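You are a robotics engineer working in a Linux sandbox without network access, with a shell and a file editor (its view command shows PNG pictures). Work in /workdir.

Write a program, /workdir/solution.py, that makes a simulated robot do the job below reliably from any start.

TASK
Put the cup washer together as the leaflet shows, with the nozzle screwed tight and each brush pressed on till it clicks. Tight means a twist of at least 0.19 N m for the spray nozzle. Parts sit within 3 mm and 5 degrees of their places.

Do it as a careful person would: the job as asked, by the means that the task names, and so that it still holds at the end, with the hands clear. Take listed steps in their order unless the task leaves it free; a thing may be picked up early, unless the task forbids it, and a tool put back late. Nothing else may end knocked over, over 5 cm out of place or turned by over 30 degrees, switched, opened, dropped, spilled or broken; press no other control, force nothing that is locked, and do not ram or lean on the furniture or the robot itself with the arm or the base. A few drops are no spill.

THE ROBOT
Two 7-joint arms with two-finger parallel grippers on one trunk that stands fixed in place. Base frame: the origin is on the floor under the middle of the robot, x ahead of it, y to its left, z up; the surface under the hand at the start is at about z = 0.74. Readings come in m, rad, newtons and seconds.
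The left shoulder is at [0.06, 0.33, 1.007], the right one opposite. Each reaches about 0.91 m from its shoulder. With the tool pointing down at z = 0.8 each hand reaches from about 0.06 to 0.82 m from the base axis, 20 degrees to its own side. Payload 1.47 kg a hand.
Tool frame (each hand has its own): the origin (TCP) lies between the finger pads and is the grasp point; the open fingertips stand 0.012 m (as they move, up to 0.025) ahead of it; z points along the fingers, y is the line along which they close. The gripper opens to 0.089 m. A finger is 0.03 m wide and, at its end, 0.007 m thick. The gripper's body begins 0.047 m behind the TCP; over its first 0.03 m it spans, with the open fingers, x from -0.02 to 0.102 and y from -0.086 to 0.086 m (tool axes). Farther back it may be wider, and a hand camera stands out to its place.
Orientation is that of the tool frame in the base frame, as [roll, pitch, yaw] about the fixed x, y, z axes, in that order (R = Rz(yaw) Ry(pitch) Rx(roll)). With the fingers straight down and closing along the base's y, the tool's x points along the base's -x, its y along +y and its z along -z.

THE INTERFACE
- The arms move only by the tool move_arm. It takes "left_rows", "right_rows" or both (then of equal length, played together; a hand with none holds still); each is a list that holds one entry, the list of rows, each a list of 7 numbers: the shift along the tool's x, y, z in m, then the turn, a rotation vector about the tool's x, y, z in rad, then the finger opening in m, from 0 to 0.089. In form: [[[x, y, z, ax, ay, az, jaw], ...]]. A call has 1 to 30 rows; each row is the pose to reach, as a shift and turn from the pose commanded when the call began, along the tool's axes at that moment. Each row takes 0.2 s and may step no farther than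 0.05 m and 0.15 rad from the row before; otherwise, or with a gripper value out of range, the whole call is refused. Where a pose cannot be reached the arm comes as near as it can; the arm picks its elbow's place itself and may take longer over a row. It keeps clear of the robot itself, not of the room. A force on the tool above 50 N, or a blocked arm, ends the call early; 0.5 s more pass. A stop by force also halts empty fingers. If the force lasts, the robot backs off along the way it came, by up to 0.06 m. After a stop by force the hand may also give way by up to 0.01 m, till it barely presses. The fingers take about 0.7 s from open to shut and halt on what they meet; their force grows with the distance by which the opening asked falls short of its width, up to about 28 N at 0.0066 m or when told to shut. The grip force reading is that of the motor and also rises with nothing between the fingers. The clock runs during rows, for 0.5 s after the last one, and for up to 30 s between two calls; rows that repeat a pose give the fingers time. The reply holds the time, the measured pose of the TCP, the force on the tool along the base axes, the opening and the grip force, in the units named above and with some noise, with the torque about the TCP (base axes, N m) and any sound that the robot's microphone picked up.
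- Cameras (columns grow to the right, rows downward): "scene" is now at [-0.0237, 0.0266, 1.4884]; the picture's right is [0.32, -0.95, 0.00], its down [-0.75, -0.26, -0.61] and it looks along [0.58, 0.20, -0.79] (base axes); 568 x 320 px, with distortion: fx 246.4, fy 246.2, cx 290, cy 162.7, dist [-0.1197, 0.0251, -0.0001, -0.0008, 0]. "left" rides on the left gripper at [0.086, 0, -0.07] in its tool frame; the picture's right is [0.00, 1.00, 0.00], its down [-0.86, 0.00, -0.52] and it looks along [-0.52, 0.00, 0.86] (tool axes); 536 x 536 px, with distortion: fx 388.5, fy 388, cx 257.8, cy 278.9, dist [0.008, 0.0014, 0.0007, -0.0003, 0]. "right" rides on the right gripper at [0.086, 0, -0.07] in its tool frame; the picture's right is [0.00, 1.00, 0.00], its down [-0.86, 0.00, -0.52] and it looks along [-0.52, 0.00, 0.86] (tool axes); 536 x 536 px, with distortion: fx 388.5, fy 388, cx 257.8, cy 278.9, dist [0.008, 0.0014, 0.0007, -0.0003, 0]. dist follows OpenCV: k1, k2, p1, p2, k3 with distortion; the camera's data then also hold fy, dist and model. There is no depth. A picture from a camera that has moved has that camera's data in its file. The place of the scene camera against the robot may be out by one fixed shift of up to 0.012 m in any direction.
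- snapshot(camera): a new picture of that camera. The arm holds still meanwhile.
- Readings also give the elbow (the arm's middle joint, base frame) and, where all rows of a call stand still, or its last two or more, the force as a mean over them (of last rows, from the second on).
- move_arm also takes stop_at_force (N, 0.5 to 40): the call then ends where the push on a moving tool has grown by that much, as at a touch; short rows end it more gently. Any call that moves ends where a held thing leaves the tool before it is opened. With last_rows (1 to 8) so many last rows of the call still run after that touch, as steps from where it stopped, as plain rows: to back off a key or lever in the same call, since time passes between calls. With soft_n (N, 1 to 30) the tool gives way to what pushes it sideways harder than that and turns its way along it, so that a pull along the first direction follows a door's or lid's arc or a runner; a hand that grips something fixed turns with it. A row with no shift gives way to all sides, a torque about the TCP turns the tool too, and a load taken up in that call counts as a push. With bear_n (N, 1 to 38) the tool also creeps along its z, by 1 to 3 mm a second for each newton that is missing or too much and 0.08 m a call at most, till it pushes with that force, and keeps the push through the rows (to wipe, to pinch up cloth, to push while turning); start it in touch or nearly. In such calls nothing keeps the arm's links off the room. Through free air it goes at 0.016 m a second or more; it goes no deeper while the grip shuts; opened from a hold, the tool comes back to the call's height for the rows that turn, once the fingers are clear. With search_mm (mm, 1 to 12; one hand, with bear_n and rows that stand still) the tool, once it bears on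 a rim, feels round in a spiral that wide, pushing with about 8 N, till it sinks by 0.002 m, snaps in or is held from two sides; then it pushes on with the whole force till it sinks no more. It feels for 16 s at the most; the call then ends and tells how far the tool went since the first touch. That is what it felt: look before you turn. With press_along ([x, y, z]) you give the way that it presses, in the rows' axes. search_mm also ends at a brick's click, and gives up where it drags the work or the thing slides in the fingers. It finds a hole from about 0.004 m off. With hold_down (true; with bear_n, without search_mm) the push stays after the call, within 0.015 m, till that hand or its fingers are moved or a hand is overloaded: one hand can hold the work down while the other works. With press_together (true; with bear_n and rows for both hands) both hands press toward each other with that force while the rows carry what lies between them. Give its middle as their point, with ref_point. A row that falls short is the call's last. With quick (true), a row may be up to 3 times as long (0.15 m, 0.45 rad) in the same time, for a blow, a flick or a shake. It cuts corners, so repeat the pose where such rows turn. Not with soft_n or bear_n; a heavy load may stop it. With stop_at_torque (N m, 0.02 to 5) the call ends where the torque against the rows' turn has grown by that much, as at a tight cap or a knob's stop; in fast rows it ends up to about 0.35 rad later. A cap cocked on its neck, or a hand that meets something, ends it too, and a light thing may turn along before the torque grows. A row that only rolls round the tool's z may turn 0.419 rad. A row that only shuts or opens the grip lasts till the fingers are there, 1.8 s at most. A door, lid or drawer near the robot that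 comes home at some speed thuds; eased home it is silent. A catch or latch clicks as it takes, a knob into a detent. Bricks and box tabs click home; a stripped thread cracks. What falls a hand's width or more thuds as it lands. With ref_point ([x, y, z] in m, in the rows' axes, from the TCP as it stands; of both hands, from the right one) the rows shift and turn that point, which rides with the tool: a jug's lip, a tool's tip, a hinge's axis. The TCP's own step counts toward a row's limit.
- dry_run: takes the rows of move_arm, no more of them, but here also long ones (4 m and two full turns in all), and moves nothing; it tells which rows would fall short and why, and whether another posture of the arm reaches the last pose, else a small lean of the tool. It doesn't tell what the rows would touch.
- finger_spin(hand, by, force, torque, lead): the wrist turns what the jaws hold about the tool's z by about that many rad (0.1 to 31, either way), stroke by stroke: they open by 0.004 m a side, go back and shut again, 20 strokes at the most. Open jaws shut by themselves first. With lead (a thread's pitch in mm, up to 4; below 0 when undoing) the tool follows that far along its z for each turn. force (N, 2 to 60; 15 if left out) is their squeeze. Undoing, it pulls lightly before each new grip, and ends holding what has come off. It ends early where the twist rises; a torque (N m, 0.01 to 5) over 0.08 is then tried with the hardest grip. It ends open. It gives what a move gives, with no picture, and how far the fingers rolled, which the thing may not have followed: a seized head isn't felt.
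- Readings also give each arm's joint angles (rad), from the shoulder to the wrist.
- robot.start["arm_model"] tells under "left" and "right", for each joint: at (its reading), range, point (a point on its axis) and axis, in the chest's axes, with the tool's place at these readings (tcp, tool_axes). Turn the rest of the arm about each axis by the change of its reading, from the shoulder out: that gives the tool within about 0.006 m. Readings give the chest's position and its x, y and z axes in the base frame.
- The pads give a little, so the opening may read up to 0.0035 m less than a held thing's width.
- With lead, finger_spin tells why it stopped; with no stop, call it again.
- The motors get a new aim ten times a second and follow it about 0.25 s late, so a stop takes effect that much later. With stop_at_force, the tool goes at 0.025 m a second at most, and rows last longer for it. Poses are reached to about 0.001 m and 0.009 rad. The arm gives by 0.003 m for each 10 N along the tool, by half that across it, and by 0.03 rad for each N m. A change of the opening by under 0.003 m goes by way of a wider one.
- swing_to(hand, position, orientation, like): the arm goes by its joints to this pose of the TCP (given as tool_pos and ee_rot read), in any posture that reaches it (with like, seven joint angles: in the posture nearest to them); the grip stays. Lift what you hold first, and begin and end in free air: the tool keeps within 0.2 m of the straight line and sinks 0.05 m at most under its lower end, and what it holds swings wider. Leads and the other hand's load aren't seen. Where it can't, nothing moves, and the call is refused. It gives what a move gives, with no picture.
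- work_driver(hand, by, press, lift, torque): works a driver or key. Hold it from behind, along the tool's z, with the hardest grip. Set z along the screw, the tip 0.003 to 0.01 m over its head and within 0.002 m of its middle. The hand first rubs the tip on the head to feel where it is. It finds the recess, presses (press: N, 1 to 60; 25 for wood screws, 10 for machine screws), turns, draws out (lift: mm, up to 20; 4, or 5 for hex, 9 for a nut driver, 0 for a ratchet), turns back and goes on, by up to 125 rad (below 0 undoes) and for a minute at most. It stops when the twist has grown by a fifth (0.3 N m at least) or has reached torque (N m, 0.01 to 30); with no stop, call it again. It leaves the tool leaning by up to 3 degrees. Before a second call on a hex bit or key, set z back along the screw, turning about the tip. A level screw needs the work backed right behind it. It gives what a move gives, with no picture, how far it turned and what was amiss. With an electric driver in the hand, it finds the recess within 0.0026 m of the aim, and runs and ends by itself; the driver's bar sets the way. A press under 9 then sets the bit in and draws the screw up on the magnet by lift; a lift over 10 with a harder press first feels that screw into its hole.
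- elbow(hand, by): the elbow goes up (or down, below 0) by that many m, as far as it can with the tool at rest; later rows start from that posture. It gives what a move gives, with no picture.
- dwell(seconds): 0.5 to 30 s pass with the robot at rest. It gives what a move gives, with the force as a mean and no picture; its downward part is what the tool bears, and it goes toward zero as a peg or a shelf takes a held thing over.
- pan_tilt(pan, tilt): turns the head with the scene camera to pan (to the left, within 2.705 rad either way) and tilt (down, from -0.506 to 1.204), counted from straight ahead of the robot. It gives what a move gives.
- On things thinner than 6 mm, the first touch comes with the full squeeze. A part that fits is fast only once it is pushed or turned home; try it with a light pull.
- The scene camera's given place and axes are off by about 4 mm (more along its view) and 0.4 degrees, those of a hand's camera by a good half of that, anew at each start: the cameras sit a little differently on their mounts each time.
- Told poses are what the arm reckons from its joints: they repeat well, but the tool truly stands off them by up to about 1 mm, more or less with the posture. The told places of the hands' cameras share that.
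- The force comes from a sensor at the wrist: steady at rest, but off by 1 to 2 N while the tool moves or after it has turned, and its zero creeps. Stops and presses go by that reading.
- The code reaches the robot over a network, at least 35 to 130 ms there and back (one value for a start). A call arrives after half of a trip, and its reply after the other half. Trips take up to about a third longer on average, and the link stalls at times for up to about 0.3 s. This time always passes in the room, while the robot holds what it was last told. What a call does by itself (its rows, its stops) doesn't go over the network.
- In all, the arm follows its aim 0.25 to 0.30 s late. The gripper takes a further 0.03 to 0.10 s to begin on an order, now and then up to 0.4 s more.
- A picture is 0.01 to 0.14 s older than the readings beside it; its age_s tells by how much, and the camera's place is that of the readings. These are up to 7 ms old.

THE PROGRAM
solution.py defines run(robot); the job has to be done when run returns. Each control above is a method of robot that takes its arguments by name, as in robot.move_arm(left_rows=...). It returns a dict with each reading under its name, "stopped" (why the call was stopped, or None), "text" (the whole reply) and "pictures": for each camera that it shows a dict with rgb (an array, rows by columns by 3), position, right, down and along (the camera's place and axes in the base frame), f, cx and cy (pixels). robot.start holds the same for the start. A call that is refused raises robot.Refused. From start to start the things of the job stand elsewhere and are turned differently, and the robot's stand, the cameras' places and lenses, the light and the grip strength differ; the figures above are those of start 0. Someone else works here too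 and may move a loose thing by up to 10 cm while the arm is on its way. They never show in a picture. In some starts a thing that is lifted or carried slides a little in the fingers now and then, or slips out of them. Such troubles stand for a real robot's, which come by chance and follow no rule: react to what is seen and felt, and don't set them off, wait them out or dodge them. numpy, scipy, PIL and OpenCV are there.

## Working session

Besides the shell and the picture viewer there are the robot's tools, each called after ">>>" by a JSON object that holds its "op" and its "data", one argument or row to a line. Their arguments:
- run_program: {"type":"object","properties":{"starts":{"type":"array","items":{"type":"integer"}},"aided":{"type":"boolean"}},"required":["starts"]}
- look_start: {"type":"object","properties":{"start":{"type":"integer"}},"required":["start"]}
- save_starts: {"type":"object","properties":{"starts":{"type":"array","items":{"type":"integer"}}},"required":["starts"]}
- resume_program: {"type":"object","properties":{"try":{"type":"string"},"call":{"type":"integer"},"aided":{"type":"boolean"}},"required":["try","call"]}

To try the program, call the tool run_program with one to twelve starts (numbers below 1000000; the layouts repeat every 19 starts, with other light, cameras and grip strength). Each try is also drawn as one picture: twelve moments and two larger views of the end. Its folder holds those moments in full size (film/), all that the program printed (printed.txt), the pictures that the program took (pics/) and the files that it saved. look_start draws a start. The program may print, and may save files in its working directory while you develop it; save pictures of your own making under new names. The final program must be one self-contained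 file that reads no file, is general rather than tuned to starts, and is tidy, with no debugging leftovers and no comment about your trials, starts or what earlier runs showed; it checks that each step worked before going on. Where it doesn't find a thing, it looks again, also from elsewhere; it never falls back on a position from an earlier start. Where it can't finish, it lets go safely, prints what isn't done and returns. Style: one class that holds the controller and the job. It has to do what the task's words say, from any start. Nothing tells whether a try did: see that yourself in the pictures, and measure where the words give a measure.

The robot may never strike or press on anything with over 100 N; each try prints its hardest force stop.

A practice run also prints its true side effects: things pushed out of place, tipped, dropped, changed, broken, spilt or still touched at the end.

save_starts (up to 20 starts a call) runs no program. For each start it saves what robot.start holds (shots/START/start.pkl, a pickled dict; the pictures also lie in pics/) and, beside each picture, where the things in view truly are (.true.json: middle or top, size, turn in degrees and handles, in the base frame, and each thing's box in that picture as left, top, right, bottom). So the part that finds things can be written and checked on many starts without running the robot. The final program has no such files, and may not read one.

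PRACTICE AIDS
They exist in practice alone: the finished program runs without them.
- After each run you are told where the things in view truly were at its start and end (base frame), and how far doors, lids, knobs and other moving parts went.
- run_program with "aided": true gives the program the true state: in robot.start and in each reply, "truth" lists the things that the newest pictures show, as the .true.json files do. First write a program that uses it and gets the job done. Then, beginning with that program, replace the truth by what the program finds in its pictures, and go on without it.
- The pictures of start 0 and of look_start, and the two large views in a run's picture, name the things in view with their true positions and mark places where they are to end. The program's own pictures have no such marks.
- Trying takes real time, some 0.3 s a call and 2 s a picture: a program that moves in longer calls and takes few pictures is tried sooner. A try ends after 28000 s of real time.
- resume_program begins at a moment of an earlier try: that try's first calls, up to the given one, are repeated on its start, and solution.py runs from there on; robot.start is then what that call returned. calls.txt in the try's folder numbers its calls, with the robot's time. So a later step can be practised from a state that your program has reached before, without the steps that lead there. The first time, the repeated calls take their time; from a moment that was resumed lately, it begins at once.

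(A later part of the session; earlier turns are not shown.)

View /workdir/tmp/a.png

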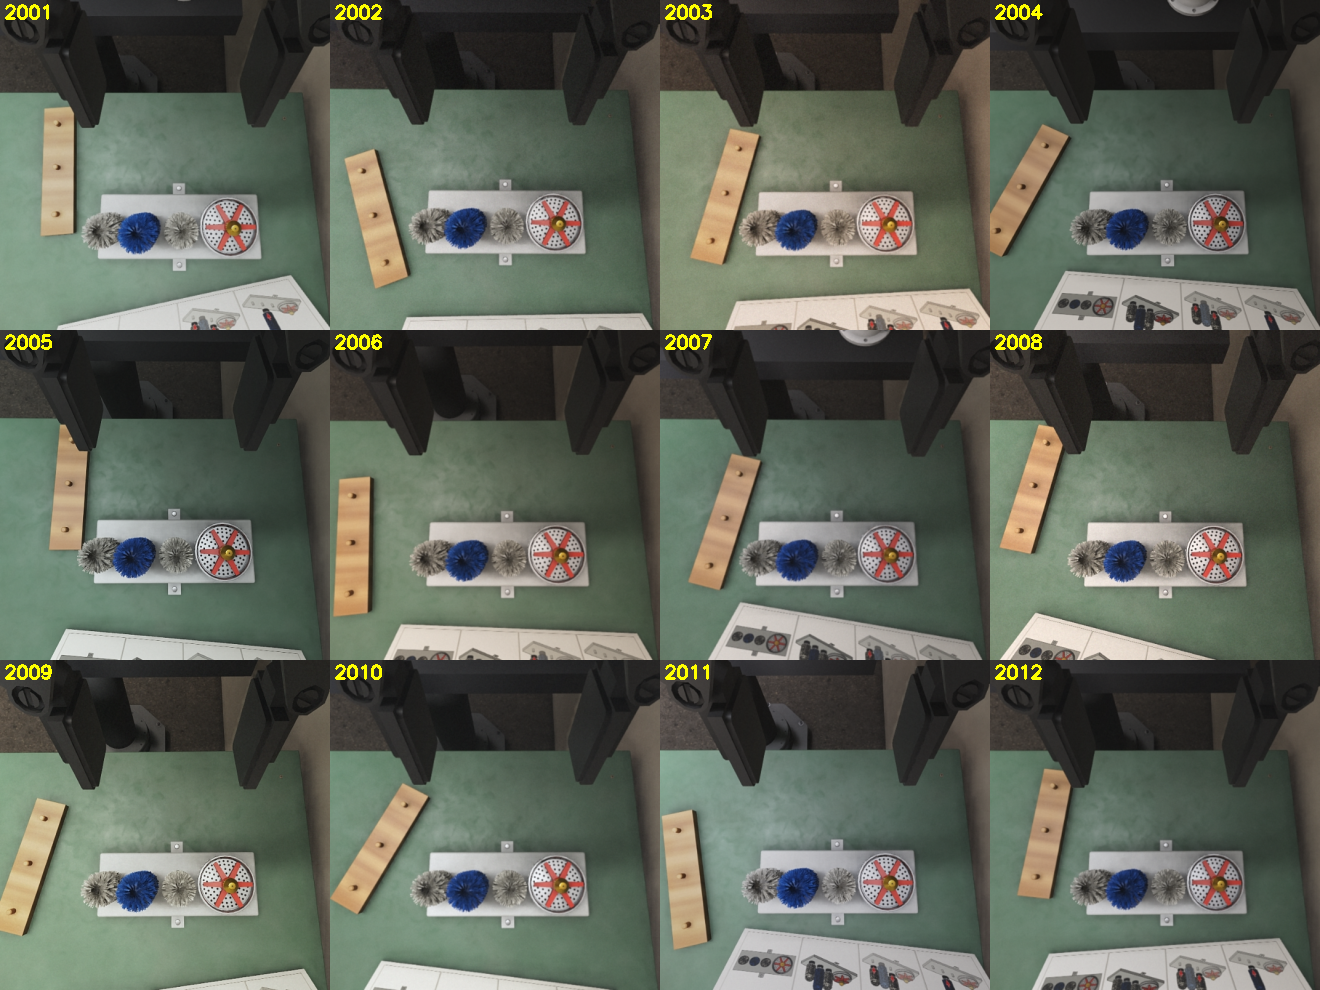

